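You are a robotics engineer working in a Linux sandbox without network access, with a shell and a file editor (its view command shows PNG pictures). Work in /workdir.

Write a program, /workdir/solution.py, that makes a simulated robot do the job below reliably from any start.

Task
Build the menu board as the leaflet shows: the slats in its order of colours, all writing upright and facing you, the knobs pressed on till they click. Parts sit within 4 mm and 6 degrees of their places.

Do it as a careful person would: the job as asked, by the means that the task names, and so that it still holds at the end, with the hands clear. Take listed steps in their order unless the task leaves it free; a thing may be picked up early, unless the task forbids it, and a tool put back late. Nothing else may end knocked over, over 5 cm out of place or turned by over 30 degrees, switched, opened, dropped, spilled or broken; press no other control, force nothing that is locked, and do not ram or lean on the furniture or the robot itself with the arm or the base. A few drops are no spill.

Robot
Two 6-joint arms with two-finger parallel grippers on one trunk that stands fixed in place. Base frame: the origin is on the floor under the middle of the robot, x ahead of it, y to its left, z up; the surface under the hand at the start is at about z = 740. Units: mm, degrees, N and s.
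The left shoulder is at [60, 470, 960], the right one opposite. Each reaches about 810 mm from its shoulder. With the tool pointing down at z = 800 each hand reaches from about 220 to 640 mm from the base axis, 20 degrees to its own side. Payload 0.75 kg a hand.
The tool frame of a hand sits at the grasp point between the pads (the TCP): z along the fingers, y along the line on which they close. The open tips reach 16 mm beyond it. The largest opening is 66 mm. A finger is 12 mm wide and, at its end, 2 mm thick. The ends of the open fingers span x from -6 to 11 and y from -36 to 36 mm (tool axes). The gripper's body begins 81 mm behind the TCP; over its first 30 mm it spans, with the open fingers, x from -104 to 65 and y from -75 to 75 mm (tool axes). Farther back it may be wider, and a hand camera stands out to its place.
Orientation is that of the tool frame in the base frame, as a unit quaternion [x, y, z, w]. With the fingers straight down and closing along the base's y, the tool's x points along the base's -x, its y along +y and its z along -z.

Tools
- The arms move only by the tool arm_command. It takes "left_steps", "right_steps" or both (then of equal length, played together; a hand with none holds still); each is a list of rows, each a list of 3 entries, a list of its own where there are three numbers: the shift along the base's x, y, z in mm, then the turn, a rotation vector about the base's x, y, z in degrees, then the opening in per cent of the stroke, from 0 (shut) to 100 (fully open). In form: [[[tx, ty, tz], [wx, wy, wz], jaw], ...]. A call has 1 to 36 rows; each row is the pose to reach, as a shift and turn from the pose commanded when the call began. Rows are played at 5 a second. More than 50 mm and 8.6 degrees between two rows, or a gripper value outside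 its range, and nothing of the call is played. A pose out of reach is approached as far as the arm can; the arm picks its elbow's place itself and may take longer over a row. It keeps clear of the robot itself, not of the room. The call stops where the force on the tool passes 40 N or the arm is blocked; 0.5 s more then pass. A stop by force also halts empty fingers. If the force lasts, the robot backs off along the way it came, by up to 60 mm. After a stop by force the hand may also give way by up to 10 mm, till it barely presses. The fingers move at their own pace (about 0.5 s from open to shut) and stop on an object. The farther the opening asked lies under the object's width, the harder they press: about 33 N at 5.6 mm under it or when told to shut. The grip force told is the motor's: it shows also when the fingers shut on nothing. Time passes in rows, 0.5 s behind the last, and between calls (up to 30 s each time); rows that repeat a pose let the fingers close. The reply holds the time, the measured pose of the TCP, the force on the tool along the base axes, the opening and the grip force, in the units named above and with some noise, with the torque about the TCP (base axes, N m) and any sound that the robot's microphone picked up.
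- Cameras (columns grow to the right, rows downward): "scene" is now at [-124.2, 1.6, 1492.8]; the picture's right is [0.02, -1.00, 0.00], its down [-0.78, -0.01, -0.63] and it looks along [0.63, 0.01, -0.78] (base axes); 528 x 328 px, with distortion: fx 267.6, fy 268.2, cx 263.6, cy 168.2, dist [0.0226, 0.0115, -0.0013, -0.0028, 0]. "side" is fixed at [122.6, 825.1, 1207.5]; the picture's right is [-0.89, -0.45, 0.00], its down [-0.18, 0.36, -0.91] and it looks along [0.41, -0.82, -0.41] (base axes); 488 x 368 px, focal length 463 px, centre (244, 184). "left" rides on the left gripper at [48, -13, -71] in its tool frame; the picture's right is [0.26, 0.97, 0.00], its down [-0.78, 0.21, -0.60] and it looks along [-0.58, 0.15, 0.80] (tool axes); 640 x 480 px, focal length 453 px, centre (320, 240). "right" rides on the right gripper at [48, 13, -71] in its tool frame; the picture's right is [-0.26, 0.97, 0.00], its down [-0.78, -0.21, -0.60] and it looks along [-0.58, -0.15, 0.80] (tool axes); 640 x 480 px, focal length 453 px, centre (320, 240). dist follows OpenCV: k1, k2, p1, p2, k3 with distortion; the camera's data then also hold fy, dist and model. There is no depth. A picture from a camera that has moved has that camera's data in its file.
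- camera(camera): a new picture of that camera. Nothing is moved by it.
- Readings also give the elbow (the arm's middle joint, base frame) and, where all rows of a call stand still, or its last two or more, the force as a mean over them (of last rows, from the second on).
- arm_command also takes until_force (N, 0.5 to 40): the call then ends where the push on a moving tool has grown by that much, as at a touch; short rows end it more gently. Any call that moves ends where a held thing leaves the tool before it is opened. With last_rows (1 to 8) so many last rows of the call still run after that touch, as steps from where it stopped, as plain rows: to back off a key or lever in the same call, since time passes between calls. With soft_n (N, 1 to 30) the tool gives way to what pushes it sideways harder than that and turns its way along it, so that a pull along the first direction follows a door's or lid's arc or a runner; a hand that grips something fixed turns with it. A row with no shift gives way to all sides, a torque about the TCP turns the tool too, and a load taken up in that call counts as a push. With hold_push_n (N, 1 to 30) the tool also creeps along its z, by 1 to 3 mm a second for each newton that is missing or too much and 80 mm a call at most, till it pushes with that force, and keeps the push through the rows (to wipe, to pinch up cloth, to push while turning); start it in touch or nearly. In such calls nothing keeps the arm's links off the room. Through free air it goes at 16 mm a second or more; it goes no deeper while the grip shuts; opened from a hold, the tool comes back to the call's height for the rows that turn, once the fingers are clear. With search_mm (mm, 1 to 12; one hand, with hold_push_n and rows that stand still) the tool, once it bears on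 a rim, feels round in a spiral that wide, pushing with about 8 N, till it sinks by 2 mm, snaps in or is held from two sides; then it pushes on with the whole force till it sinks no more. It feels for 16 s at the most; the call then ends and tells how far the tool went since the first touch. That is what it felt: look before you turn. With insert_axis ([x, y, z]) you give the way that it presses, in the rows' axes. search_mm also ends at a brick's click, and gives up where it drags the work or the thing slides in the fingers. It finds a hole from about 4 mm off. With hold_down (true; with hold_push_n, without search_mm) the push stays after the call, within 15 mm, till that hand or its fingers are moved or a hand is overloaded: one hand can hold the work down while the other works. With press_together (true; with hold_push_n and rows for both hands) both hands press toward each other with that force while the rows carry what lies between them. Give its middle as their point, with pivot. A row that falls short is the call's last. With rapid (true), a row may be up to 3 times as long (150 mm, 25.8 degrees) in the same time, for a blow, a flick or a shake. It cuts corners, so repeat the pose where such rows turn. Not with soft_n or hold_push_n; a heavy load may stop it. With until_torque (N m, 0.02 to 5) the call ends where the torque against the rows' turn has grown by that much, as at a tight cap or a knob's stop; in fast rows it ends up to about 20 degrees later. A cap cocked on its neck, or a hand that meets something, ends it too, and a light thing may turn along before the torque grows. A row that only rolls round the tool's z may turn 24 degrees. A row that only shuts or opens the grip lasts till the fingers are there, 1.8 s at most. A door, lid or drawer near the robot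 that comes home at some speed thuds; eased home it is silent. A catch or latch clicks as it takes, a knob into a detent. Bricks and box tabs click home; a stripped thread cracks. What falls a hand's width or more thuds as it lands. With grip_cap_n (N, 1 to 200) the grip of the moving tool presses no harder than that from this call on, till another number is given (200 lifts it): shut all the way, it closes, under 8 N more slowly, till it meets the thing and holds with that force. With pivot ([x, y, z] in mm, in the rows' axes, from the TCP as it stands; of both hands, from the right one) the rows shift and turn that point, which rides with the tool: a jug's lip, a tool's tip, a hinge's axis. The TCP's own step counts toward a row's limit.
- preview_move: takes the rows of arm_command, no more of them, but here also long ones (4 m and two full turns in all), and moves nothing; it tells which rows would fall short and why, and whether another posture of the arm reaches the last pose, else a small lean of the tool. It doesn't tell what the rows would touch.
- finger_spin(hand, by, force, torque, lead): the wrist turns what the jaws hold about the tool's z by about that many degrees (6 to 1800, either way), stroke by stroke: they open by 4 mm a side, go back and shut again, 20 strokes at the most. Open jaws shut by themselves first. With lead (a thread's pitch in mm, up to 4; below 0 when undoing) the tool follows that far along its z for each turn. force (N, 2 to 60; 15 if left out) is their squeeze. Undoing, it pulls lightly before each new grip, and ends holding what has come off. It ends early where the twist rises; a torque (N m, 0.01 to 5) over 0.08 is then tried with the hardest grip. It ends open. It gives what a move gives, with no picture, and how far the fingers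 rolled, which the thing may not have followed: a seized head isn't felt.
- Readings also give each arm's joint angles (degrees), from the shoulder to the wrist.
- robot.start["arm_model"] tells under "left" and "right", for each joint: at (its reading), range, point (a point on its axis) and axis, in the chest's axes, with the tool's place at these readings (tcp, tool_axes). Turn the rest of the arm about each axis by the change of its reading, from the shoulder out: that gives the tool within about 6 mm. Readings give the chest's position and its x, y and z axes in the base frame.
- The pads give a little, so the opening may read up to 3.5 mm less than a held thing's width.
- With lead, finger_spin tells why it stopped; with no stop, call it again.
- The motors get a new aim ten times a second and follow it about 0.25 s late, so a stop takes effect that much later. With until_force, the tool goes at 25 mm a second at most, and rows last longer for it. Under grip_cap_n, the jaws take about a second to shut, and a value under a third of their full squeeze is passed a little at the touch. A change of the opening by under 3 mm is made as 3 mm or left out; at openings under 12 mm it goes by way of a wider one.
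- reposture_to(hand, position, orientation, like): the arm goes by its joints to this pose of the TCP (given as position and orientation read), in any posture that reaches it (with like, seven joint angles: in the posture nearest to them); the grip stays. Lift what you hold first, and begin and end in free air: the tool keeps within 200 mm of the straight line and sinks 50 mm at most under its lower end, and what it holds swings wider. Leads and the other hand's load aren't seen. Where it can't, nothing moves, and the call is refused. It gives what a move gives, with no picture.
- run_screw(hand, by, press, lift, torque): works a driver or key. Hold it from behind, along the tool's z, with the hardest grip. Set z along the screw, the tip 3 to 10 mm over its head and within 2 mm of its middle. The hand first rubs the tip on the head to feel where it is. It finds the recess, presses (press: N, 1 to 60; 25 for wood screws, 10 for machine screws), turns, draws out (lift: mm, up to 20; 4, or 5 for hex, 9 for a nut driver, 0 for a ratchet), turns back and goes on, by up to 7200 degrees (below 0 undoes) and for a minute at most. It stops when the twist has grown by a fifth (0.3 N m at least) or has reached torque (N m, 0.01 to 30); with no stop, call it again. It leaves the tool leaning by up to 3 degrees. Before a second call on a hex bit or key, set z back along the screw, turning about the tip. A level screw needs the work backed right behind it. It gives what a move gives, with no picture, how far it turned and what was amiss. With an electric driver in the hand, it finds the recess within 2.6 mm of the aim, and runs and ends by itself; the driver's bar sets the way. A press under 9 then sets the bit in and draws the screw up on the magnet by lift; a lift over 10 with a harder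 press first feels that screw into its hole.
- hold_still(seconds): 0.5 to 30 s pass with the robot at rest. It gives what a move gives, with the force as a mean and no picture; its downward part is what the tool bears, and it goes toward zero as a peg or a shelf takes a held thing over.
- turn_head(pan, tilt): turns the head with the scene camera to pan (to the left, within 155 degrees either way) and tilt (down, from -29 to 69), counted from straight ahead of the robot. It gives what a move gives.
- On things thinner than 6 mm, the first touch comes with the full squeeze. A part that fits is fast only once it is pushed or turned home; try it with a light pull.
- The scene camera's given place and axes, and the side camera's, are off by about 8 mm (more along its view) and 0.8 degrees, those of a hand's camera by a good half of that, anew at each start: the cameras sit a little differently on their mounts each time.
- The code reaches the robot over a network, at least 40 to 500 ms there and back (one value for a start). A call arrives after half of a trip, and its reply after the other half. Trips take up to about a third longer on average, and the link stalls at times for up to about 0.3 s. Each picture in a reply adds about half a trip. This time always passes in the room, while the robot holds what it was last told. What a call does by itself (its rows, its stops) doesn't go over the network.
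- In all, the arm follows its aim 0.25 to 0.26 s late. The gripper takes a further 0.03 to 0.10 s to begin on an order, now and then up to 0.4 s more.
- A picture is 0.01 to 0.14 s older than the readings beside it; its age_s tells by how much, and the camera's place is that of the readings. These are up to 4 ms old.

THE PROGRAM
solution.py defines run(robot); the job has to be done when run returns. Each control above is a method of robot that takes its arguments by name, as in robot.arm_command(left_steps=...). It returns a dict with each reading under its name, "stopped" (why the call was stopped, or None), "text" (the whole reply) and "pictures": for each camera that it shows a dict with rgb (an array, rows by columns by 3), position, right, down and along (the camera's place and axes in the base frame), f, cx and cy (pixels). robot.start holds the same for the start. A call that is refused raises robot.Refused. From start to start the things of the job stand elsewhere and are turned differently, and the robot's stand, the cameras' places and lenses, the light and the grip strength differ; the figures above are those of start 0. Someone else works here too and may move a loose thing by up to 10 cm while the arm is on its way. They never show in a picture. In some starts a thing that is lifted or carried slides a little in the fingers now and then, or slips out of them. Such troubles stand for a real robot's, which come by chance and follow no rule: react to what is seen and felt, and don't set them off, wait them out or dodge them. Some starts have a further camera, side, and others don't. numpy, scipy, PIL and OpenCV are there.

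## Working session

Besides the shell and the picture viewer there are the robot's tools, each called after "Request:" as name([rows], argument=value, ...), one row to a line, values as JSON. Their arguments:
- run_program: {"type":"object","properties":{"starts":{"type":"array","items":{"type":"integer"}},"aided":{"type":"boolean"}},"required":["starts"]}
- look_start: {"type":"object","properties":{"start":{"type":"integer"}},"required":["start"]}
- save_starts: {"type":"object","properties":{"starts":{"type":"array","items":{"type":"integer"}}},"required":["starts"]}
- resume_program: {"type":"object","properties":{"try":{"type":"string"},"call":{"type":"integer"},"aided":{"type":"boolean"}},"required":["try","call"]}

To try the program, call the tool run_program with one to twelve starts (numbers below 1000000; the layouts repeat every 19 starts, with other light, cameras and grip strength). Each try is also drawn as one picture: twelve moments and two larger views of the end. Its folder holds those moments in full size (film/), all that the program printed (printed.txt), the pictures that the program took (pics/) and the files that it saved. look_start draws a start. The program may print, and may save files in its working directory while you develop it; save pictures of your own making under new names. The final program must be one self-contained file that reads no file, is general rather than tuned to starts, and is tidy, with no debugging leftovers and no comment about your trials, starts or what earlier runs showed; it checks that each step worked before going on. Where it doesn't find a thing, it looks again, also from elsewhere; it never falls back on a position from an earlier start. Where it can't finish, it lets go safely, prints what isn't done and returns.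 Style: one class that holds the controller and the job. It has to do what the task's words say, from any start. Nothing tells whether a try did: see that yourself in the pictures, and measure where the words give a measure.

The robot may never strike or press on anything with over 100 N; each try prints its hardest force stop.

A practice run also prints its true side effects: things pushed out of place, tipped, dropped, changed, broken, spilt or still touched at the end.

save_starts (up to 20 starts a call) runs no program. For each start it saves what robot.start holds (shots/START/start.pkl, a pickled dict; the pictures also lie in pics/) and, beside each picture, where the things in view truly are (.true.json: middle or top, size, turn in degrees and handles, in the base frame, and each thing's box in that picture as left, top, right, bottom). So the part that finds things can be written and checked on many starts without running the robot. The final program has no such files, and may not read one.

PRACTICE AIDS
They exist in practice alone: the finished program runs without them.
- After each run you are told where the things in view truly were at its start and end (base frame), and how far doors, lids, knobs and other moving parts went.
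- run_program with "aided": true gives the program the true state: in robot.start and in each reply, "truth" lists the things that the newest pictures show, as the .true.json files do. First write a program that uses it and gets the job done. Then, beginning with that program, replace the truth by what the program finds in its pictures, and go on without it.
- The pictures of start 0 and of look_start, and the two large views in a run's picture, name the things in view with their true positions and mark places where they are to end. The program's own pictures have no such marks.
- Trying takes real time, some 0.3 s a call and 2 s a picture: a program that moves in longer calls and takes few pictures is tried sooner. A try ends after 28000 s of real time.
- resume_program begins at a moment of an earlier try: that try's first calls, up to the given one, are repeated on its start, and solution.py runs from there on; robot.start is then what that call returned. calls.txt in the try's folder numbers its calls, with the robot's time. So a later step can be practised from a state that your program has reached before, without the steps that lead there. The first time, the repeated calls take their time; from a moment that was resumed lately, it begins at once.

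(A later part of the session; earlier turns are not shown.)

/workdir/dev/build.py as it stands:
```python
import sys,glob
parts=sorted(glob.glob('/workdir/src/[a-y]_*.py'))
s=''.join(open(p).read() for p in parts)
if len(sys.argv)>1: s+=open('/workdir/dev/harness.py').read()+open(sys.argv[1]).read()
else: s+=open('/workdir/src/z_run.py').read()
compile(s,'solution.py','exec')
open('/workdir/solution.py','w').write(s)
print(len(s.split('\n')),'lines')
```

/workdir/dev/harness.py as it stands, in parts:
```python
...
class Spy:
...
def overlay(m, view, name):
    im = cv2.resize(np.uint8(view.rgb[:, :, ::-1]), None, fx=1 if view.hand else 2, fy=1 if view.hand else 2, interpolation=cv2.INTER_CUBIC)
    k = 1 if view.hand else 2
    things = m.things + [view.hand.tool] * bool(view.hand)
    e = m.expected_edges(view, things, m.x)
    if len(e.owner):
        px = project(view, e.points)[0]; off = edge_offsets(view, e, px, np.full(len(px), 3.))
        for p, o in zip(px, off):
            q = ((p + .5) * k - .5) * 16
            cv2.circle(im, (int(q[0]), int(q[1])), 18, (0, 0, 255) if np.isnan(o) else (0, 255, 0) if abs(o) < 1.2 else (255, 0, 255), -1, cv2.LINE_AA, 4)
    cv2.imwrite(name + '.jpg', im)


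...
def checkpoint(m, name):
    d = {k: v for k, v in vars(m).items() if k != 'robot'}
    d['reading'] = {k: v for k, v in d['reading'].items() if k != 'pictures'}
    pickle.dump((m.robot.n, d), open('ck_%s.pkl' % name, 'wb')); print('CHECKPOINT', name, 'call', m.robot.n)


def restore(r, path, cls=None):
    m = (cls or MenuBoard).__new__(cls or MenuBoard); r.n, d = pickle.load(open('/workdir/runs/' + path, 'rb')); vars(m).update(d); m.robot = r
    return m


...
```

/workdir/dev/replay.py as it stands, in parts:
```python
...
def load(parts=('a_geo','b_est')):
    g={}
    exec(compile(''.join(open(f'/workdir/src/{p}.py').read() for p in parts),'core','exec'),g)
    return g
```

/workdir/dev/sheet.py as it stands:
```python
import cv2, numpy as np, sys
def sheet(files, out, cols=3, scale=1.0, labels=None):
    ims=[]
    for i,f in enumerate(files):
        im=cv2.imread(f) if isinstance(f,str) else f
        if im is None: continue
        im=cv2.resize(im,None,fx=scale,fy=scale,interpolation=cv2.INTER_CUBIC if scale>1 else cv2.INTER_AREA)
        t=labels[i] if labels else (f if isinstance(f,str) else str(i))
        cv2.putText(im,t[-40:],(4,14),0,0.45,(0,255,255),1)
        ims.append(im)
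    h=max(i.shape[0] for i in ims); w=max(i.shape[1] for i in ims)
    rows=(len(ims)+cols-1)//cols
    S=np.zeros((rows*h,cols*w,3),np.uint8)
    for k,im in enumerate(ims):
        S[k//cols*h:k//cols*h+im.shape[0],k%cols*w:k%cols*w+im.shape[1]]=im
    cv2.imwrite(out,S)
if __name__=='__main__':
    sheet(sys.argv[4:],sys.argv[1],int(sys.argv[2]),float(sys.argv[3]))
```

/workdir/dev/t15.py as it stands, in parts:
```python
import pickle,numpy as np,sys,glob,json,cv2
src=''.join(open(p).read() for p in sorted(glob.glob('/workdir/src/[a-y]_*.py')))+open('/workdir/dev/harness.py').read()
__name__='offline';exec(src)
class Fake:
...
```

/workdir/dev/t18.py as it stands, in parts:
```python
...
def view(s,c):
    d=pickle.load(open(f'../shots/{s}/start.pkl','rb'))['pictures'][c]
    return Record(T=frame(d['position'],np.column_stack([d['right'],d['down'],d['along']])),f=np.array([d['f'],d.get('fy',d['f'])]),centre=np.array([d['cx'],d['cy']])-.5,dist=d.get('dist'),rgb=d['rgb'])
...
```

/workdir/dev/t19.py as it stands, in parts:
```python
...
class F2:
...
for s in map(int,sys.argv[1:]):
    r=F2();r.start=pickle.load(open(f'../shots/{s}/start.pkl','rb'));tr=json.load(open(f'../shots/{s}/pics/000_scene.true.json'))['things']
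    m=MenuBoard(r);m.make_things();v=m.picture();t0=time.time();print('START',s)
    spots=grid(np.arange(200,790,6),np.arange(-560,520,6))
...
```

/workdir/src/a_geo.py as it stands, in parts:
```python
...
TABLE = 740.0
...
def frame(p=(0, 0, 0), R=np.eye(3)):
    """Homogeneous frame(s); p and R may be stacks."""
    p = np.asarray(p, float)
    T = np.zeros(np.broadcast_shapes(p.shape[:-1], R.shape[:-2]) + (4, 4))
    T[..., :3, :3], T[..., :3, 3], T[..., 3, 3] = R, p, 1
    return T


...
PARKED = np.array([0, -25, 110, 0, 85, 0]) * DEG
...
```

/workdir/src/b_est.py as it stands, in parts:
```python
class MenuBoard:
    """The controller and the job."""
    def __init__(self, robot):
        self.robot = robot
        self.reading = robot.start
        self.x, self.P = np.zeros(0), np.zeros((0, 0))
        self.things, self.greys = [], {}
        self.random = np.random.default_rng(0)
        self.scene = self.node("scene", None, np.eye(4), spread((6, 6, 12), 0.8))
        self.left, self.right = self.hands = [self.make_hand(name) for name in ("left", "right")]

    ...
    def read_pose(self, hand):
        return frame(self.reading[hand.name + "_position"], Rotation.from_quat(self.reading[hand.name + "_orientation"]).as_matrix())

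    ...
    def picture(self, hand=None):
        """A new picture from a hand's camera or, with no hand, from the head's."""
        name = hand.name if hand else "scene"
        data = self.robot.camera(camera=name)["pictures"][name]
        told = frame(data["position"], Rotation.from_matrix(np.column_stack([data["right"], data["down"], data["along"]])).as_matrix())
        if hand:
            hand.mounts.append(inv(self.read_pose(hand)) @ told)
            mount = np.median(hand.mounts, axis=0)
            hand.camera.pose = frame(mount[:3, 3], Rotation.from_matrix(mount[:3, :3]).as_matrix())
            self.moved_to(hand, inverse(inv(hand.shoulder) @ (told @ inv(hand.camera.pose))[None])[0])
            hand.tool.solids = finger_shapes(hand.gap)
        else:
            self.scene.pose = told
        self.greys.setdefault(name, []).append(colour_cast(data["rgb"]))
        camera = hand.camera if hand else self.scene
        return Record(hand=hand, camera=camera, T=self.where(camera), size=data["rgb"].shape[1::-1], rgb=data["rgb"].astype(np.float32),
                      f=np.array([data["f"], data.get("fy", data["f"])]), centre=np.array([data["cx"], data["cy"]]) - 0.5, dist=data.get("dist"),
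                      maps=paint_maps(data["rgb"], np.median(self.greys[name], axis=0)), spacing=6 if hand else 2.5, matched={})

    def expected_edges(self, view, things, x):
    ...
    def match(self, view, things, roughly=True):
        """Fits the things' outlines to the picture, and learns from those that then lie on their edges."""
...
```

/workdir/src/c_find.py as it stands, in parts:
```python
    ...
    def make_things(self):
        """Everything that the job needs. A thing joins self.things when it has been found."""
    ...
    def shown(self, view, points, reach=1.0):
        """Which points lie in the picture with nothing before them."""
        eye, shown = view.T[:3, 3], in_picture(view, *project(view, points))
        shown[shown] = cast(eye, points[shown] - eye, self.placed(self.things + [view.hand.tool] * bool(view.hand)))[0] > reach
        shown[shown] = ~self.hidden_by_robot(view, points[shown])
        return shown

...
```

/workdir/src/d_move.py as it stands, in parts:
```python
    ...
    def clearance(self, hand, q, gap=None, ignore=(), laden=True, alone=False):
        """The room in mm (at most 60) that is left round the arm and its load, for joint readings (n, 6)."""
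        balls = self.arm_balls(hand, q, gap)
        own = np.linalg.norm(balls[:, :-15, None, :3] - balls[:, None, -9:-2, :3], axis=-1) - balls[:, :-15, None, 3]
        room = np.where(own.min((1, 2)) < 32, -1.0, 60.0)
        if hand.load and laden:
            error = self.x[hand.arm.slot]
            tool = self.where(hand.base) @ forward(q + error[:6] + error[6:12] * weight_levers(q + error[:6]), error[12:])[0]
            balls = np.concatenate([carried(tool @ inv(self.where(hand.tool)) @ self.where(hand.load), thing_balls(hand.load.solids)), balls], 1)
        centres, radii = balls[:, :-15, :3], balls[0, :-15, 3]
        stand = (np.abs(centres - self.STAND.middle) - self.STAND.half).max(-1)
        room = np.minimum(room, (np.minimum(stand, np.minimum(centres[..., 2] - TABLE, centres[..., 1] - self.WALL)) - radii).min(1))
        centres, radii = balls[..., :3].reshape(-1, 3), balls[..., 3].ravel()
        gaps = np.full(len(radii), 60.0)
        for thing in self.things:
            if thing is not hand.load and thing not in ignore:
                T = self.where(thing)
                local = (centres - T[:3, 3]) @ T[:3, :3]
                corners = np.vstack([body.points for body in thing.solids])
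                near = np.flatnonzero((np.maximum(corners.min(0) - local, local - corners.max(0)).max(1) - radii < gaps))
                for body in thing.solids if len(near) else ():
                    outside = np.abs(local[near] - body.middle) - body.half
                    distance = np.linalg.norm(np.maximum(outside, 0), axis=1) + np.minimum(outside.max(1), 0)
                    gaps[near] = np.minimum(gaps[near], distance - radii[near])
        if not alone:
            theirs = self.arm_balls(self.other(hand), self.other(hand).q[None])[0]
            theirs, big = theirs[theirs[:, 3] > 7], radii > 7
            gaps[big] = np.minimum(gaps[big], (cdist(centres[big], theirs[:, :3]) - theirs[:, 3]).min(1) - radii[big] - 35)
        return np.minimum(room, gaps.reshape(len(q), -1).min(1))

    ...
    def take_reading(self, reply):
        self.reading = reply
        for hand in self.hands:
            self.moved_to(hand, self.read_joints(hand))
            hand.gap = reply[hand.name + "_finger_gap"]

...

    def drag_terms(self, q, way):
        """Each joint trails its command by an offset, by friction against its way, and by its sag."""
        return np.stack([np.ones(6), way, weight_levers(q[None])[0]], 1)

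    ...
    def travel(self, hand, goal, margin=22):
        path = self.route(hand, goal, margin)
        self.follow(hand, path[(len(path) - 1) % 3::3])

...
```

```bash
cd /workdir && python3 - <<'EOF'
import re
for p in ('src/b_est.py','src/c_find.py'):
    s=open(p).read()
    s=s.replace("self.things + [view.hand.tool] * bool(view.hand)","self.things + view.fingers")
    s=s.replace("spacing=6 if hand else 2.5, matched={})","spacing=6 if hand else 2.5,\n                      fingers=[hand.tool] if hand else [], matched={})")
    open(p,'w').write(s)
p='dev/harness.py';s=open(p).read()
s=s.replace("m.things + [view.hand.tool] * bool(view.hand)","m.things + view.fingers");open(p,'w').write(s)
EOF
cd dev && python3 t19.py 0 10 14
```

```text
START 0
GUESS leaflet [0.79 0.41 0.4  0.43] [ 570. -396.] -6
    True None
GUESS dish rack [0.57 0.54 0.39 0.41] [418. 292.] -100
COLOURS (2, 4, 1, 3) 1.87
   err [-20.11  18.86] -1 [(30, 38), (26, 39), (26, 39), (25, 27), (25, 27)]
GUESS post rack [0.25 0.24 0.2  0.23] [522.   6.] -43
    False None
GUESS price rack [0.28 0.29 0.39 0.32] [398. 264.] -100
COLOURS (2, 4, 1, 3) 0.94
   err [-99.43 511.54] -8 [(14, 20), (8, 8), (7, 7), (0, 1), (0, 0)]
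GUESS foot [0.88 0.53 0.49 0.52] [534.  -2.] -134
   err [-22.72   5.59] 1 [(77, 78)]
GUESS rail [0.94 0.68 0.73 0.64] [350.  38.] -85
   err [-19.99   7.95] -1 [(72, 85)]
GUESS knob [0.95 0.95 0.84 0.75] [286. -56.] 176
   err [-22.   8.] 21 [(0, 0)]
GUESS knob [0.95 0.84 0.75 0.82] [ 286. -164.] 176
   err [-24.58   7.05] -159 [(10, 10)]
GUESS knob [0.82 0.76 0.81 0.78] [616. 184.] 176
   err [308. 248.] 21 [(0, 0)]
9.312922477722168
START 10
GUESS leaflet [0.6  0.33 0.33 0.31] [ 774. -144.] -87
    True (np.float64(52.0), np.int64(54), np.True_)
GUESS dish rack [0.39 0.32 0.3  0.3 ] [560. 302.] -97
COLOURS (2, 4, 1, 3) 0.58
   err [ -9.22 -12.32] -2 [(8, 26), (21, 31), (15, 30), (14, 24), (9, 11)]
GUESS post rack [0.43 0.32 0.29 0.28] [ 482. -328.] -96
   err [-7.77 -8.27] -4 [(23, 27), (9, 15), (2, 4), (0, 2)]
GUESS price rack [0.38 0.27 0.28 0.28] [ 496. -216.] -87
    False (np.float64(9.0), np.int64(21), np.False_)
GUESS foot [0.58 0.37 0.34 0.35] [ 536. -112.] -180
   err [-0.19 -6.95] 0 [(70, 73)]
GUESS rail [0.57 0.59 0.47 0.46] [534. 124.] -19
   err [ 2.32 -8.2 ] -179 [(41, 49)]
GUESS knob [1.   0.92 0.93 0.87] [ 624. -238.] 176
   err [-15.  -5.] 18 [(0, 0)]
GUESS knob [0.92 0.93 0.87 0.95] [ 312. -204.] 176
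   err [ 0. -8.] 111 [(0, 0)]
GUESS knob [0.92 0.93 0.87 0.84] [ 304. -368.] 176
   err [-6.  1.] 142 [(0, 0)]
9.87808609008789
START 14
GUESS leaflet [0.88 0.68 0.59 0.55] [ 600. -234.] -99
    True (np.float64(66.0), np.int64(66), np.True_)
GUESS dish rack [0.6  0.56 0.41 0.37] [330. 296.] -72
COLOURS (2, 4, 1, 3) 1.95
   err [-35.78  32.67] 0 [(15, 21), (23, 33), (22, 28), (22, 28), (24, 27)]
GUESS post rack [0.76 0.48 0.42 0.47] [ 320. -324.] -87
   err [-37.73  22.88] 1 [(24, 27), (16, 19), (19, 23), (26, 35)]
GUESS price rack [0.54 0.38 0.37 0.38] [ 372. -214.] -82
COLOURS (3, 1, 4, 2) 0.66
   err [-37.46  23.77] 0 [(19, 29), (9, 18), (8, 18), (9, 17), (9, 13)]
GUESS foot [0.88 0.53 0.47 0.48] [404.  22.] -96
   err [-36.1   24.51] 0 [(98, 98)]
GUESS rail [0.62 0.57 0.45 0.35] [216.  28.] -99
    False (np.float64(18.0), np.int64(43), np.False_)
GUESS knob [0.99 0.89 0.87 0.95] [ 252. -462.] 176
   err [-37.  24.] -150 [(0, 0)]
GUESS knob [0.89 0.87 0.95 0.78] [ 680. -510.] 176
   err [301. -54.] -116 [(0, 0)]
GUESS knob [0.89 0.87 0.78 0.81] [ 720. -414.] 176
   err [341.  42.] -116 [(0, 0)]
10.647415399551392
```

```bash
cd /workdir && python3 - <<'EOF'
p='src/d_move.py';s=open(p).read()
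s=s.replace("centres[..., 2] - TABLE,","centres[..., 2] - self.floor,")
s=s.replace('''    def drag_terms(''','''    def take_command(self, hand):
        """Raises the hand a little by a move to a stated pose, so that its commanded pose is known."""
        hand.command = frame(20 * Z) @ self.read_pose(hand)
        self.take_reading(self.robot.reposture_to(hand=hand.name, position=hand.command[:3, 3].tolist(),
                                                  orientation=Rotation.from_matrix(hand.command[:3, :3]).as_quat().tolist()))

    def drag_terms(''')
open(p,'w').write(s)
p='src/b_est.py';s=open(p).read()
s=s.replace("        self.random = np.random","        self.floor = TABLE + 210  # the hands keep above the tallest part until it has been found\n        self.random = np.random")
open(p,'w').write(s)
EOF
cat > dev/e9.py <<'EOF'
def run(robot):
    r=Spy(robot);m=MenuBoard(r);m.make_things()
    for h in m.hands:
        m.take_command(h);m.match(m.picture(h),[h.tool])
    for h in m.hands: m.travel(h,PARKED,40)
    checkpoint(m,'parked');m.picture()
EOF
python3 dev/build.py dev/e9.py
```

```text
1178 lines
```

Request:
run_program(starts=[19,20,21,22,23,24,25,26,27,28])

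```text
start 19: the program ran to its end; ended at 11 s after 7 calls; force stops 0; side effects: none; picture: runs/021_start19/film.png
truly, at the start (base frame, mm): menu board foot middle [556.0, -10.0, 755.0], turned -134.0 degrees; grooved post middle [346.0, -315.0, 839.0], turned -98.0 degrees; grooved post middle [425.0, -326.0, 839.0], turned -98.0 degrees; grooved post middle [505.0, -337.0, 839.0], turned -98.0 degrees; dish slat middle [458.0, 287.0, 761.0], turned -101.0 degrees; dish slat middle [340.0, 311.0, 761.0], turned -101.0 degrees; dish slat middle [517.0, 276.0, 761.0], turned -101.0 degrees; dish slat middle [399.0, 299.0, 761.0], turned -101.0 degrees; price slat middle [474.0, -229.0, 761.0], turned -95.0 degrees; price slat middle [593.0, -240.0, 761.0], turned -95.0 degrees; price slat middle [414.0, -224.0, 761.0], turned -95.0 degrees; price slat middle [534.0, -234.0, 761.0], turned -95.0 degrees; top rail middle [372.0, 30.0, 753.0], turned 95.0 degrees; post knob middle [658.0, -353.0, 753.0], turned -168.0 degrees; post knob middle [308.0, -64.0, 753.0], turned 155.0 degrees; post knob middle [309.0, -170.0, 753.0], turned -25.0 degrees
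truly, at the end (base frame, mm): menu board foot middle [556.0, -10.0, 755.0], turned -134.0 degrees; grooved post middle [346.0, -315.0, 839.0], turned -98.0 degrees; grooved post middle [425.0, -326.0, 839.0], turned -98.0 degrees; grooved post middle [505.0, -337.0, 839.0], turned -98.0 degrees; dish slat middle [458.0, 287.0, 761.0], turned -101.0 degrees; dish slat middle [340.0, 311.0, 761.0], turned -101.0 degrees; dish slat middle [517.0, 276.0, 761.0], turned -101.0 degrees; dish slat middle [399.0, 299.0, 761.0], turned -101.0 degrees; price slat middle [474.0, -229.0, 761.0], turned -95.0 degrees; price slat middle [593.0, -240.0, 761.0], turned -95.0 degrees; price slat middle [414.0, -224.0, 761.0], turned -95.0 degrees; price slat middle [534.0, -234.0, 761.0], turned -95.0 degrees; top rail middle [372.0, 30.0, 753.0], turned 95.0 degrees; post knob middle [658.0, -353.0, 753.0], turned -168.0 degrees; post knob middle [308.0, -64.0, 753.0], turned 155.0 degrees; post knob middle [309.0, -170.0, 753.0], turned -25.0 degrees

start 20: the program ran to its end; ended at 11 s after 7 calls; force stops 0; side effects: none; picture: runs/021_start20/film.png
truly, at the start (base frame, mm): menu board foot middle [489.0, -10.0, 755.0], turned -96.0 degrees; grooved post middle [469.0, -324.0, 839.0], turned -97.0 degrees; grooved post middle [549.0, -334.0, 839.0], turned -97.0 degrees; grooved post middle [628.0, -344.0, 839.0], turned -97.0 degrees; dish slat middle [447.0, 352.0, 761.0], turned -93.0 degrees; dish slat middle [327.0, 357.0, 761.0], turned -93.0 degrees; dish slat middle [506.0, 349.0, 761.0], turned -93.0 degrees; dish slat middle [387.0, 355.0, 761.0], turned -93.0 degrees; price slat middle [410.0, -232.0, 761.0], turned -83.0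 degrees; price slat middle [529.0, -217.0, 761.0], turned -83.0 degrees; price slat middle [350.0, -240.0, 761.0], turned -83.0 degrees; price slat middle [469.0, -225.0, 761.0], turned -83.0 degrees; top rail middle [249.0, 256.0, 753.0], turned -83.0 degrees; post knob middle [381.0, -38.0, 753.0], turned -160.0 degrees; post knob middle [393.0, 113.0, 753.0], turned 53.0 degrees; post knob middle [305.0, -406.0, 753.0], turned -129.0 degrees
truly, at the end (base frame, mm): menu board foot middle [489.0, -10.0, 755.0], turned -96.0 degrees; grooved post middle [469.0, -324.0, 839.0], turned -97.0 degrees; grooved post middle [549.0, -334.0, 839.0], turned -97.0 degrees; grooved post middle [628.0, -344.0, 839.0], turned -97.0 degrees; dish slat middle [447.0, 352.0, 761.0], turned -93.0 degrees; dish slat middle [327.0, 357.0, 761.0], turned -93.0 degrees; dish slat middle [506.0, 349.0, 761.0], turned -93.0 degrees; dish slat middle [387.0, 355.0, 761.0], turned -93.0 degrees; price slat middle [410.0, -232.0, 761.0], turned -83.0 degrees; price slat middle [529.0, -217.0, 761.0], turned -83.0 degrees; price slat middle [350.0, -240.0, 761.0], turned -83.0 degrees; price slat middle [469.0, -225.0, 761.0], turned -83.0 degrees; top rail middle [249.0, 256.0, 753.0], turned -83.0 degrees; post knob middle [381.0, -38.0, 753.0], turned -160.0 degrees; post knob middle [393.0, 113.0, 753.0], turned 53.0 degrees; post knob middle [305.0, -406.0, 753.0], turned -129.0 degrees

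start 21: the program ran to its end; ended at 10 s after 7 calls; force stops 0; side effects: none; picture: runs/021_start21/film.png
truly, at the start (base frame, mm): menu board foot middle [567.0, -58.0, 755.0], turned 65.0 degrees; grooved post middle [452.0, -409.0, 839.0], turned -95.0 degrees; grooved post middle [531.0, -415.0, 839.0], turned -95.0 degrees; grooved post middle [611.0, -422.0, 839.0], turned -95.0 degrees; dish slat middle [489.0, 313.0, 761.0], turned -75.0 degrees; dish slat middle [374.0, 282.0, 761.0], turned -75.0 degrees; dish slat middle [547.0, 329.0, 761.0], turned -75.0 degrees; dish slat middle [431.0, 297.0, 761.0], turned -75.0 degrees; price slat middle [555.0, -287.0, 761.0], turned -103.0 degrees; price slat middle [672.0, -313.0, 761.0], turned -103.0 degrees; price slat middle [496.0, -274.0, 761.0], turned -103.0 degrees; price slat middle [613.0, -300.0, 761.0], turned -103.0 degrees; top rail middle [285.0, 106.0, 753.0], turned 92.0 degrees; post knob middle [370.0, -64.0, 753.0], turned 42.0 degrees; post knob middle [383.0, -145.0, 753.0], turned -6.0 degrees; post knob middle [433.0, -101.0, 753.0], turned -163.0 degrees
truly, at the end (base frame, mm): menu board foot middle [567.0, -58.0, 755.0], turned 65.0 degrees; grooved post middle [452.0, -409.0, 839.0], turned -95.0 degrees; grooved post middle [531.0, -415.0, 839.0], turned -95.0 degrees; grooved post middle [611.0, -422.0, 839.0], turned -95.0 degrees; dish slat middle [489.0, 313.0, 761.0], turned -75.0 degrees; dish slat middle [374.0, 282.0, 761.0], turned -75.0 degrees; dish slat middle [547.0, 329.0, 761.0], turned -75.0 degrees; dish slat middle [431.0, 297.0, 761.0], turned -75.0 degrees; price slat middle [555.0, -287.0, 761.0], turned -103.0 degrees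; price slat middle [672.0, -313.0, 761.0], turned -103.0 degrees; price slat middle [496.0, -274.0, 761.0], turned -103.0 degrees; price slat middle [613.0, -300.0, 761.0], turned -103.0 degrees; top rail middle [285.0, 106.0, 753.0], turned 92.0 degrees; post knob middle [370.0, -64.0, 753.0], turned 42.0 degrees; post knob middle [383.0, -145.0, 753.0], turned -6.0 degrees; post knob middle [433.0, -101.0, 753.0], turned -163.0 degrees

start 22: the program ran to its end; ended at 9 s after 7 calls; force stops 0; side effects: none; picture: runs/021_start22/film.png
truly, at the start (base frame, mm): menu board foot middle [531.0, 21.0, 755.0], turned -67.0 degrees; grooved post middle [293.0, -332.0, 839.0], turned -89.0 degrees; grooved post middle [373.0, -330.0, 839.0], turned -89.0 degrees; grooved post middle [453.0, -328.0, 839.0], turned -89.0 degrees; dish slat middle [435.0, 326.0, 761.0], turned -53.0 degrees; dish slat middle [339.0, 253.0, 761.0], turned -53.0 degrees; dish slat middle [482.0, 362.0, 761.0], turned -53.0 degrees; dish slat middle [387.0, 290.0, 761.0], turned -53.0 degrees; price slat middle [357.0, -187.0, 761.0], turned -91.0 degrees; price slat middle [477.0, -189.0, 761.0], turned -91.0 degrees; price slat middle [297.0, -186.0, 761.0], turned -91.0 degrees; price slat middle [417.0, -188.0, 761.0], turned -91.0 degrees; top rail middle [353.0, 3.0, 753.0], turned 82.0 degrees; post knob middle [478.0, -438.0, 753.0], turned -141.0 degrees; post knob middle [599.0, -211.0, 753.0], turned -12.0 degrees; post knob middle [353.0, -424.0, 753.0], turned 130.0 degrees
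truly, at the end (base frame, mm): menu board foot middle [531.0, 21.0, 755.0], turned -67.0 degrees; grooved post middle [293.0, -332.0, 839.0], turned -89.0 degrees; grooved post middle [373.0, -330.0, 839.0], turned -89.0 degrees; grooved post middle [453.0, -328.0, 839.0], turned -89.0 degrees; dish slat middle [435.0, 326.0, 761.0], turned -53.0 degrees; dish slat middle [339.0, 253.0, 761.0], turned -53.0 degrees; dish slat middle [482.0, 362.0, 761.0], turned -53.0 degrees; dish slat middle [387.0, 290.0, 761.0], turned -53.0 degrees; price slat middle [357.0, -187.0, 761.0], turned -91.0 degrees; price slat middle [477.0, -189.0, 761.0], turned -91.0 degrees; price slat middle [297.0, -186.0, 761.0], turned -91.0 degrees; price slat middle [417.0, -188.0, 761.0], turned -91.0 degrees; top rail middle [353.0, 3.0, 753.0], turned 82.0 degrees; post knob middle [478.0, -438.0, 753.0], turned -141.0 degrees; post knob middle [599.0, -211.0, 753.0], turned -12.0 degrees; post knob middle [353.0, -424.0, 753.0], turned 130.0 degrees

start 23: the program ran to its end; ended at 9 s after 7 calls; force stops 0; side effects: none; picture: runs/021_start23/film.png
truly, at the start (base frame, mm): menu board foot middle [530.0, 4.0, 755.0], turned 131.0 degrees; grooved post middle [381.0, -363.0, 839.0], turned -89.0 degrees; grooved post middle [461.0, -361.0, 839.0], turned -89.0 degrees; grooved post middle [541.0, -359.0, 839.0], turned -89.0 degrees; dish slat middle [528.0, 301.0, 761.0], turned -72.0 degrees; dish slat middle [414.0, 265.0, 761.0], turned -72.0 degrees; dish slat middle [586.0, 319.0, 761.0], turned -72.0 degrees; dish slat middle [471.0, 283.0, 761.0], turned -72.0 degrees; price slat middle [508.0, -208.0, 761.0], turned -101.0 degrees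; price slat middle [626.0, -232.0, 761.0], turned -101.0 degrees; price slat middle [449.0, -196.0, 761.0], turned -101.0 degrees; price slat middle [567.0, -220.0, 761.0], turned -101.0 degrees; top rail middle [360.0, -36.0, 753.0], turned -88.0 degrees; post knob middle [311.0, -5.0, 753.0], turned 109.0 degrees; post knob middle [326.0, -233.0, 753.0], turned 139.0 degrees; post knob middle [302.0, -379.0, 753.0], turned -46.0 degrees
truly, at the end (base frame, mm): menu board foot middle [530.0, 4.0, 755.0], turned 131.0 degrees; grooved post middle [381.0, -363.0, 839.0], turned -89.0 degrees; grooved post middle [461.0, -361.0, 839.0], turned -89.0 degrees; grooved post middle [541.0, -359.0, 839.0], turned -89.0 degrees; dish slat middle [528.0, 301.0, 761.0], turned -72.0 degrees; dish slat middle [414.0, 265.0, 761.0], turned -72.0 degrees; dish slat middle [586.0, 319.0, 761.0], turned -72.0 degrees; dish slat middle [471.0, 283.0, 761.0], turned -72.0 degrees; price slat middle [508.0, -208.0, 761.0], turned -101.0 degrees; price slat middle [626.0, -232.0, 761.0], turned -101.0 degrees; price slat middle [449.0, -196.0, 761.0], turned -101.0 degrees; price slat middle [567.0, -220.0, 761.0], turned -101.0 degrees; top rail middle [360.0, -36.0, 753.0], turned -88.0 degrees; post knob middle [311.0, -5.0, 753.0], turned 109.0 degrees; post knob middle [326.0, -233.0, 753.0], turned 139.0 degrees; post knob middle [302.0, -379.0, 753.0], turned -46.0 degrees

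start 24: the program ran to its end; ended at 12 s after 7 calls; force stops 0; side effects: none; picture: runs/021_start24/film.png
truly, at the start (base frame, mm): menu board foot middle [464.0, 28.0, 755.0], turned 65.0 degrees; grooved post middle [416.0, -303.0, 839.0], turned -95.0 degrees; grooved post middle [495.0, -310.0, 839.0], turned -95.0 degrees; grooved post middle [575.0, -317.0, 839.0], turned -95.0 degrees; dish slat middle [405.0, 341.0, 761.0], turned -97.0 degrees; dish slat middle [286.0, 355.0, 761.0], turned -97.0 degrees; dish slat middle [465.0, 334.0, 761.0], turned -97.0 degrees; dish slat middle [346.0, 348.0, 761.0], turned -97.0 degrees; price slat middle [347.0, -215.0, 761.0], turned -90.0 degrees; price slat middle [467.0, -215.0, 761.0], turned -90.0 degrees; price slat middle [287.0, -215.0, 761.0], turned -90.0 degrees; price slat middle [407.0, -215.0, 761.0], turned -90.0 degrees; top rail middle [308.0, -25.0, 753.0], turned -97.0 degrees; post knob middle [217.0, -47.0, 753.0], turned -7.0 degrees; post knob middle [230.0, -334.0, 753.0], turned -104.0 degrees; post knob middle [241.0, -155.0, 753.0], turned 72.0 degrees
truly, at the end (base frame, mm): menu board foot middle [464.0, 28.0, 755.0], turned 65.0 degrees; grooved post middle [416.0, -303.0, 839.0], turned -95.0 degrees; grooved post middle [495.0, -310.0, 839.0], turned -95.0 degrees; grooved post middle [575.0, -317.0, 839.0], turned -95.0 degrees; dish slat middle [405.0, 341.0, 761.0], turned -97.0 degrees; dish slat middle [286.0, 355.0, 761.0], turned -97.0 degrees; dish slat middle [465.0, 334.0, 761.0], turned -97.0 degrees; dish slat middle [346.0, 348.0, 761.0], turned -97.0 degrees; price slat middle [347.0, -215.0, 761.0], turned -90.0 degrees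; price slat middle [467.0, -215.0, 761.0], turned -90.0 degrees; price slat middle [287.0, -215.0, 761.0], turned -90.0 degrees; price slat middle [407.0, -215.0, 761.0], turned -90.0 degrees; top rail middle [308.0, -25.0, 753.0], turned -97.0 degrees; post knob middle [217.0, -47.0, 753.0], turned -7.0 degrees; post knob middle [230.0, -334.0, 753.0], turned -104.0 degrees; post knob middle [241.0, -155.0, 753.0], turned 72.0 degrees

start 25: the program ran to its end; ended at 14 s after 7 calls; force stops 0; side effects: none; picture: runs/021_start25/film.png
truly, at the start (base frame, mm): menu board foot middle [494.0, -25.0, 755.0], turned -111.0 degrees; grooved post middle [390.0, -386.0, 839.0], turned -79.0 degrees; grooved post middle [469.0, -371.0, 839.0], turned -79.0 degrees; grooved post middle [548.0, -356.0, 839.0], turned -79.0 degrees; dish slat middle [491.0, 314.0, 761.0], turned -70.0 degrees; dish slat middle [378.0, 273.0, 761.0], turned -70.0 degrees; dish slat middle [548.0, 334.0, 761.0], turned -70.0 degrees; dish slat middle [435.0, 294.0, 761.0], turned -70.0 degrees; price slat middle [449.0, -240.0, 761.0], turned -96.0 degrees; price slat middle [569.0, -253.0, 761.0], turned -96.0 degrees; price slat middle [390.0, -234.0, 761.0], turned -96.0 degrees; price slat middle [509.0, -247.0, 761.0], turned -96.0 degrees; top rail middle [296.0, 46.0, 753.0], turned -94.0 degrees; post knob middle [358.0, 64.0, 753.0], turned 108.0 degrees; post knob middle [302.0, -346.0, 753.0], turned -172.0 degrees; post knob middle [261.0, -364.0, 753.0], turned -101.0 degrees
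truly, at the end (base frame, mm): menu board foot middle [494.0, -25.0, 755.0], turned -111.0 degrees; grooved post middle [390.0, -386.0, 839.0], turned -79.0 degrees; grooved post middle [469.0, -371.0, 839.0], turned -79.0 degrees; grooved post middle [548.0, -356.0, 839.0], turned -79.0 degrees; dish slat middle [491.0, 314.0, 761.0], turned -70.0 degrees; dish slat middle [378.0, 273.0, 761.0], turned -70.0 degrees; dish slat middle [548.0, 334.0, 761.0], turned -70.0 degrees; dish slat middle [435.0, 294.0, 761.0], turned -70.0 degrees; price slat middle [449.0, -240.0, 761.0], turned -96.0 degrees; price slat middle [569.0, -253.0, 761.0], turned -96.0 degrees; price slat middle [390.0, -234.0, 761.0], turned -96.0 degrees; price slat middle [509.0, -247.0, 761.0], turned -96.0 degrees; top rail middle [296.0, 46.0, 753.0], turned -94.0 degrees; post knob middle [358.0, 64.0, 753.0], turned 108.0 degrees; post knob middle [302.0, -346.0, 753.0], turned -172.0 degrees; post knob middle [261.0, -364.0, 753.0], turned -101.0 degrees

start 26: the program ran to its end; ended at 10 s after 7 calls; force stops 0; side effects: none; picture: runs/021_start26/film.png
truly, at the start (base frame, mm): menu board foot middle [547.0, 38.0, 755.0], turned 65.0 degrees; grooved post middle [444.0, -302.0, 839.0], turned -89.0 degrees; grooved post middle [524.0, -301.0, 839.0], turned -89.0 degrees; grooved post middle [604.0, -300.0, 839.0], turned -89.0 degrees; dish slat middle [494.0, 315.0, 761.0], turned -84.0 degrees; dish slat middle [375.0, 304.0, 761.0], turned -84.0 degrees; dish slat middle [554.0, 321.0, 761.0], turned -84.0 degrees; dish slat middle [435.0, 310.0, 761.0], turned -84.0 degrees; price slat middle [466.0, -188.0, 761.0], turned -99.0 degrees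; price slat middle [585.0, -207.0, 761.0], turned -99.0 degrees; price slat middle [407.0, -179.0, 761.0], turned -99.0 degrees; price slat middle [525.0, -198.0, 761.0], turned -99.0 degrees; top rail middle [296.0, 161.0, 753.0], turned -92.0 degrees; post knob middle [443.0, -419.0, 753.0], turned 178.0 degrees; post knob middle [360.0, -339.0, 753.0], turned 23.0 degrees; post knob middle [341.0, -404.0, 753.0], turned -64.0 degrees
truly, at the end (base frame, mm): menu board foot middle [547.0, 38.0, 755.0], turned 65.0 degrees; grooved post middle [444.0, -302.0, 839.0], turned -89.0 degrees; grooved post middle [524.0, -301.0, 839.0], turned -89.0 degrees; grooved post middle [604.0, -300.0, 839.0], turned -89.0 degrees; dish slat middle [494.0, 315.0, 761.0], turned -84.0 degrees; dish slat middle [375.0, 304.0, 761.0], turned -84.0 degrees; dish slat middle [554.0, 321.0, 761.0], turned -84.0 degrees; dish slat middle [435.0, 310.0, 761.0], turned -84.0 degrees; price slat middle [466.0, -188.0, 761.0], turned -99.0 degrees; price slat middle [585.0, -207.0, 761.0], turned -99.0 degrees; price slat middle [407.0, -179.0, 761.0], turned -99.0 degrees; price slat middle [525.0, -198.0, 761.0], turned -99.0 degrees; top rail middle [296.0, 161.0, 753.0], turned -92.0 degrees; post knob middle [443.0, -419.0, 753.0], turned 178.0 degrees; post knob middle [360.0, -339.0, 753.0], turned 23.0 degrees; post knob middle [341.0, -404.0, 753.0], turned -64.0 degrees

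start 27: the program ran to its end; ended at 11 s after 7 calls; force stops 0; side effects: none; picture: runs/021_start27/film.png
truly, at the start (base frame, mm): menu board foot middle [480.0, -45.0, 755.0], turned -70.0 degrees; grooved post middle [495.0, -397.0, 839.0], turned -79.0 degrees; grooved post middle [574.0, -382.0, 839.0], turned -79.0 degrees; grooved post middle [652.0, -367.0, 839.0], turned -79.0 degrees; dish slat middle [611.0, 308.0, 761.0], turned -66.0 degrees; dish slat middle [501.0, 260.0, 761.0], turned -66.0 degrees; dish slat middle [666.0, 333.0, 761.0], turned -66.0 degrees; dish slat middle [556.0, 284.0, 761.0], turned -66.0 degrees; price slat middle [431.0, -255.0, 761.0], turned -89.0 degrees; price slat middle [551.0, -254.0, 761.0], turned -89.0 degrees; price slat middle [371.0, -256.0, 761.0], turned -89.0 degrees; price slat middle [491.0, -254.0, 761.0], turned -89.0 degrees; top rail middle [336.0, -18.0, 753.0], turned 88.0 degrees; post knob middle [345.0, -346.0, 753.0], turned -127.0 degrees; post knob middle [367.0, -392.0, 753.0], turned -92.0 degrees; post knob middle [403.0, -488.0, 753.0], turned -1.0 degrees
truly, at the end (base frame, mm): menu board foot middle [480.0, -45.0, 755.0], turned -70.0 degrees; grooved post middle [495.0, -397.0, 839.0], turned -79.0 degrees; grooved post middle [574.0, -382.0, 839.0], turned -79.0 degrees; grooved post middle [652.0, -367.0, 839.0], turned -79.0 degrees; dish slat middle [611.0, 308.0, 761.0], turned -66.0 degrees; dish slat middle [501.0, 260.0, 761.0], turned -66.0 degrees; dish slat middle [666.0, 333.0, 761.0], turned -66.0 degrees; dish slat middle [556.0, 284.0, 761.0], turned -66.0 degrees; price slat middle [431.0, -255.0, 761.0], turned -89.0 degrees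; price slat middle [551.0, -254.0, 761.0], turned -89.0 degrees; price slat middle [371.0, -256.0, 761.0], turned -89.0 degrees; price slat middle [491.0, -254.0, 761.0], turned -89.0 degrees; top rail middle [336.0, -18.0, 753.0], turned 88.0 degrees; post knob middle [345.0, -346.0, 753.0], turned -127.0 degrees; post knob middle [367.0, -392.0, 753.0], turned -92.0 degrees; post knob middle [403.0, -488.0, 753.0], turned -1.0 degrees

start 28: the program ran to its end; ended at 10 s after 7 calls; force stops 0; side effects: none; picture: runs/021_start28/film.png
truly, at the start (base frame, mm): menu board foot middle [491.0, -12.0, 755.0], turned 48.0 degrees; grooved post middle [283.0, -385.0, 839.0], turned -86.0 degrees; grooved post middle [363.0, -379.0, 839.0], turned -86.0 degrees; grooved post middle [443.0, -374.0, 839.0], turned -86.0 degrees; dish slat middle [432.0, 247.0, 761.0], turned -80.0 degrees; dish slat middle [314.0, 226.0, 761.0], turned -80.0 degrees; dish slat middle [491.0, 258.0, 761.0], turned -80.0 degrees; dish slat middle [373.0, 236.0, 761.0], turned -80.0 degrees; price slat middle [359.0, -251.0, 761.0], turned -79.0 degrees; price slat middle [477.0, -228.0, 761.0], turned -79.0 degrees; price slat middle [300.0, -263.0, 761.0], turned -79.0 degrees; price slat middle [418.0, -240.0, 761.0], turned -79.0 degrees; top rail middle [317.0, -40.0, 753.0], turned -90.0 degrees; post knob middle [255.0, -68.0, 753.0], turned 125.0 degrees; post knob middle [607.0, -304.0, 753.0], turned -96.0 degrees; post knob middle [420.0, -466.0, 753.0], turned -2.0 degrees
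truly, at the end (base frame, mm): menu board foot middle [491.0, -12.0, 755.0], turned 48.0 degrees; grooved post middle [283.0, -385.0, 839.0], turned -86.0 degrees; grooved post middle [363.0, -379.0, 839.0], turned -86.0 degrees; grooved post middle [443.0, -374.0, 839.0], turned -86.0 degrees; dish slat middle [432.0, 247.0, 761.0], turned -80.0 degrees; dish slat middle [314.0, 226.0, 761.0], turned -80.0 degrees; dish slat middle [491.0, 258.0, 761.0], turned -80.0 degrees; dish slat middle [373.0, 236.0, 761.0], turned -80.0 degrees; price slat middle [359.0, -251.0, 761.0], turned -79.0 degrees; price slat middle [477.0, -228.0, 761.0], turned -79.0 degrees; price slat middle [300.0, -263.0, 761.0], turned -79.0 degrees; price slat middle [418.0, -240.0, 761.0], turned -79.0 degrees; top rail middle [317.0, -40.0, 753.0], turned -90.0 degrees; post knob middle [255.0, -68.0, 753.0], turned 125.0 degrees; post knob middle [607.0, -304.0, 753.0], turned -96.0 degrees; post knob middle [420.0, -466.0, 753.0], turned -2.0 degrees
```

```bash
cd /workdir/dev && python3 - <<'EOF'
s=open('t19.py').read()
s=s.replace("""    r=F2();r.start=pickle.load(open(f'../shots/{s}/start.pkl','rb'));tr=json.load(open(f'../shots/{s}/pics/000_scene.true.json'))['things']
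    m=MenuBoard(r);m.make_things();v=m.picture();""","""    r=Fake();m=restore(r,f'021_start{s}/ck_parked.pkl');r.file=f'../runs/021_start{s}/pics/007_scene';tr=json.load(open(f'../shots/{s%19}/pics/000_scene.true.json'))['things']
    v=m.picture();""")
open('t19.py','w').write(s)
EOF
python3 t19.py 19 20 21 22 23 24 25 26 27 28 | awk '/GUESS/{printf "%s", $0; next} /COLOURS/{printf " %s", $0; next}{print}' | sed 's/GUESS //; s/np.float64//g; s/np.int64//g; s/np.//g' | cut -c1-170; python3 sheet.py /tmp/a.png 3 0.6 /tmp/o19.jpg /tmp/o2[0-8].jpg
```

```text
Traceback (most recent call last):
  File "/workdir/dev/t19.py", line 8, in <module>
    v=m.picture();t0=time.time();print('START',s)
  File "<string>", line 541, in picture
  File "<string>", line 7, in camera
FileNotFoundError: [Errno 2] No such file or directory: '../runs/021_start19/pics/007_scene.json'
[ WARN:0@0.009] global loadsave.cpp:275 findDecoder imread_('/tmp/o19.jpg'): can't open/read file: check file path/integrity
[ WARN:0@0.009] global loadsave.cpp:275 findDecoder imread_('/tmp/o2[0-8].jpg'): can't open/read file: check file path/integrity
Traceback (most recent call last):
  File "/workdir/dev/sheet.py", line 18, in <module>
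    sheet(sys.argv[4:],sys.argv[1],int(sys.argv[2]),float(sys.argv[3]))
    ~~~~~^^^^^^^^^^^^^^^^^^^^^^^^^^^^^^^^^^^^^^^^^^^^^^^^^^^^^^^^^^^^^^
  File "/workdir/dev/sheet.py", line 11, in sheet
    h=max(i.shape[0] for i in ims); w=max(i.shape[1] for i in ims)
ValueError: max() iterable argument is empty
```

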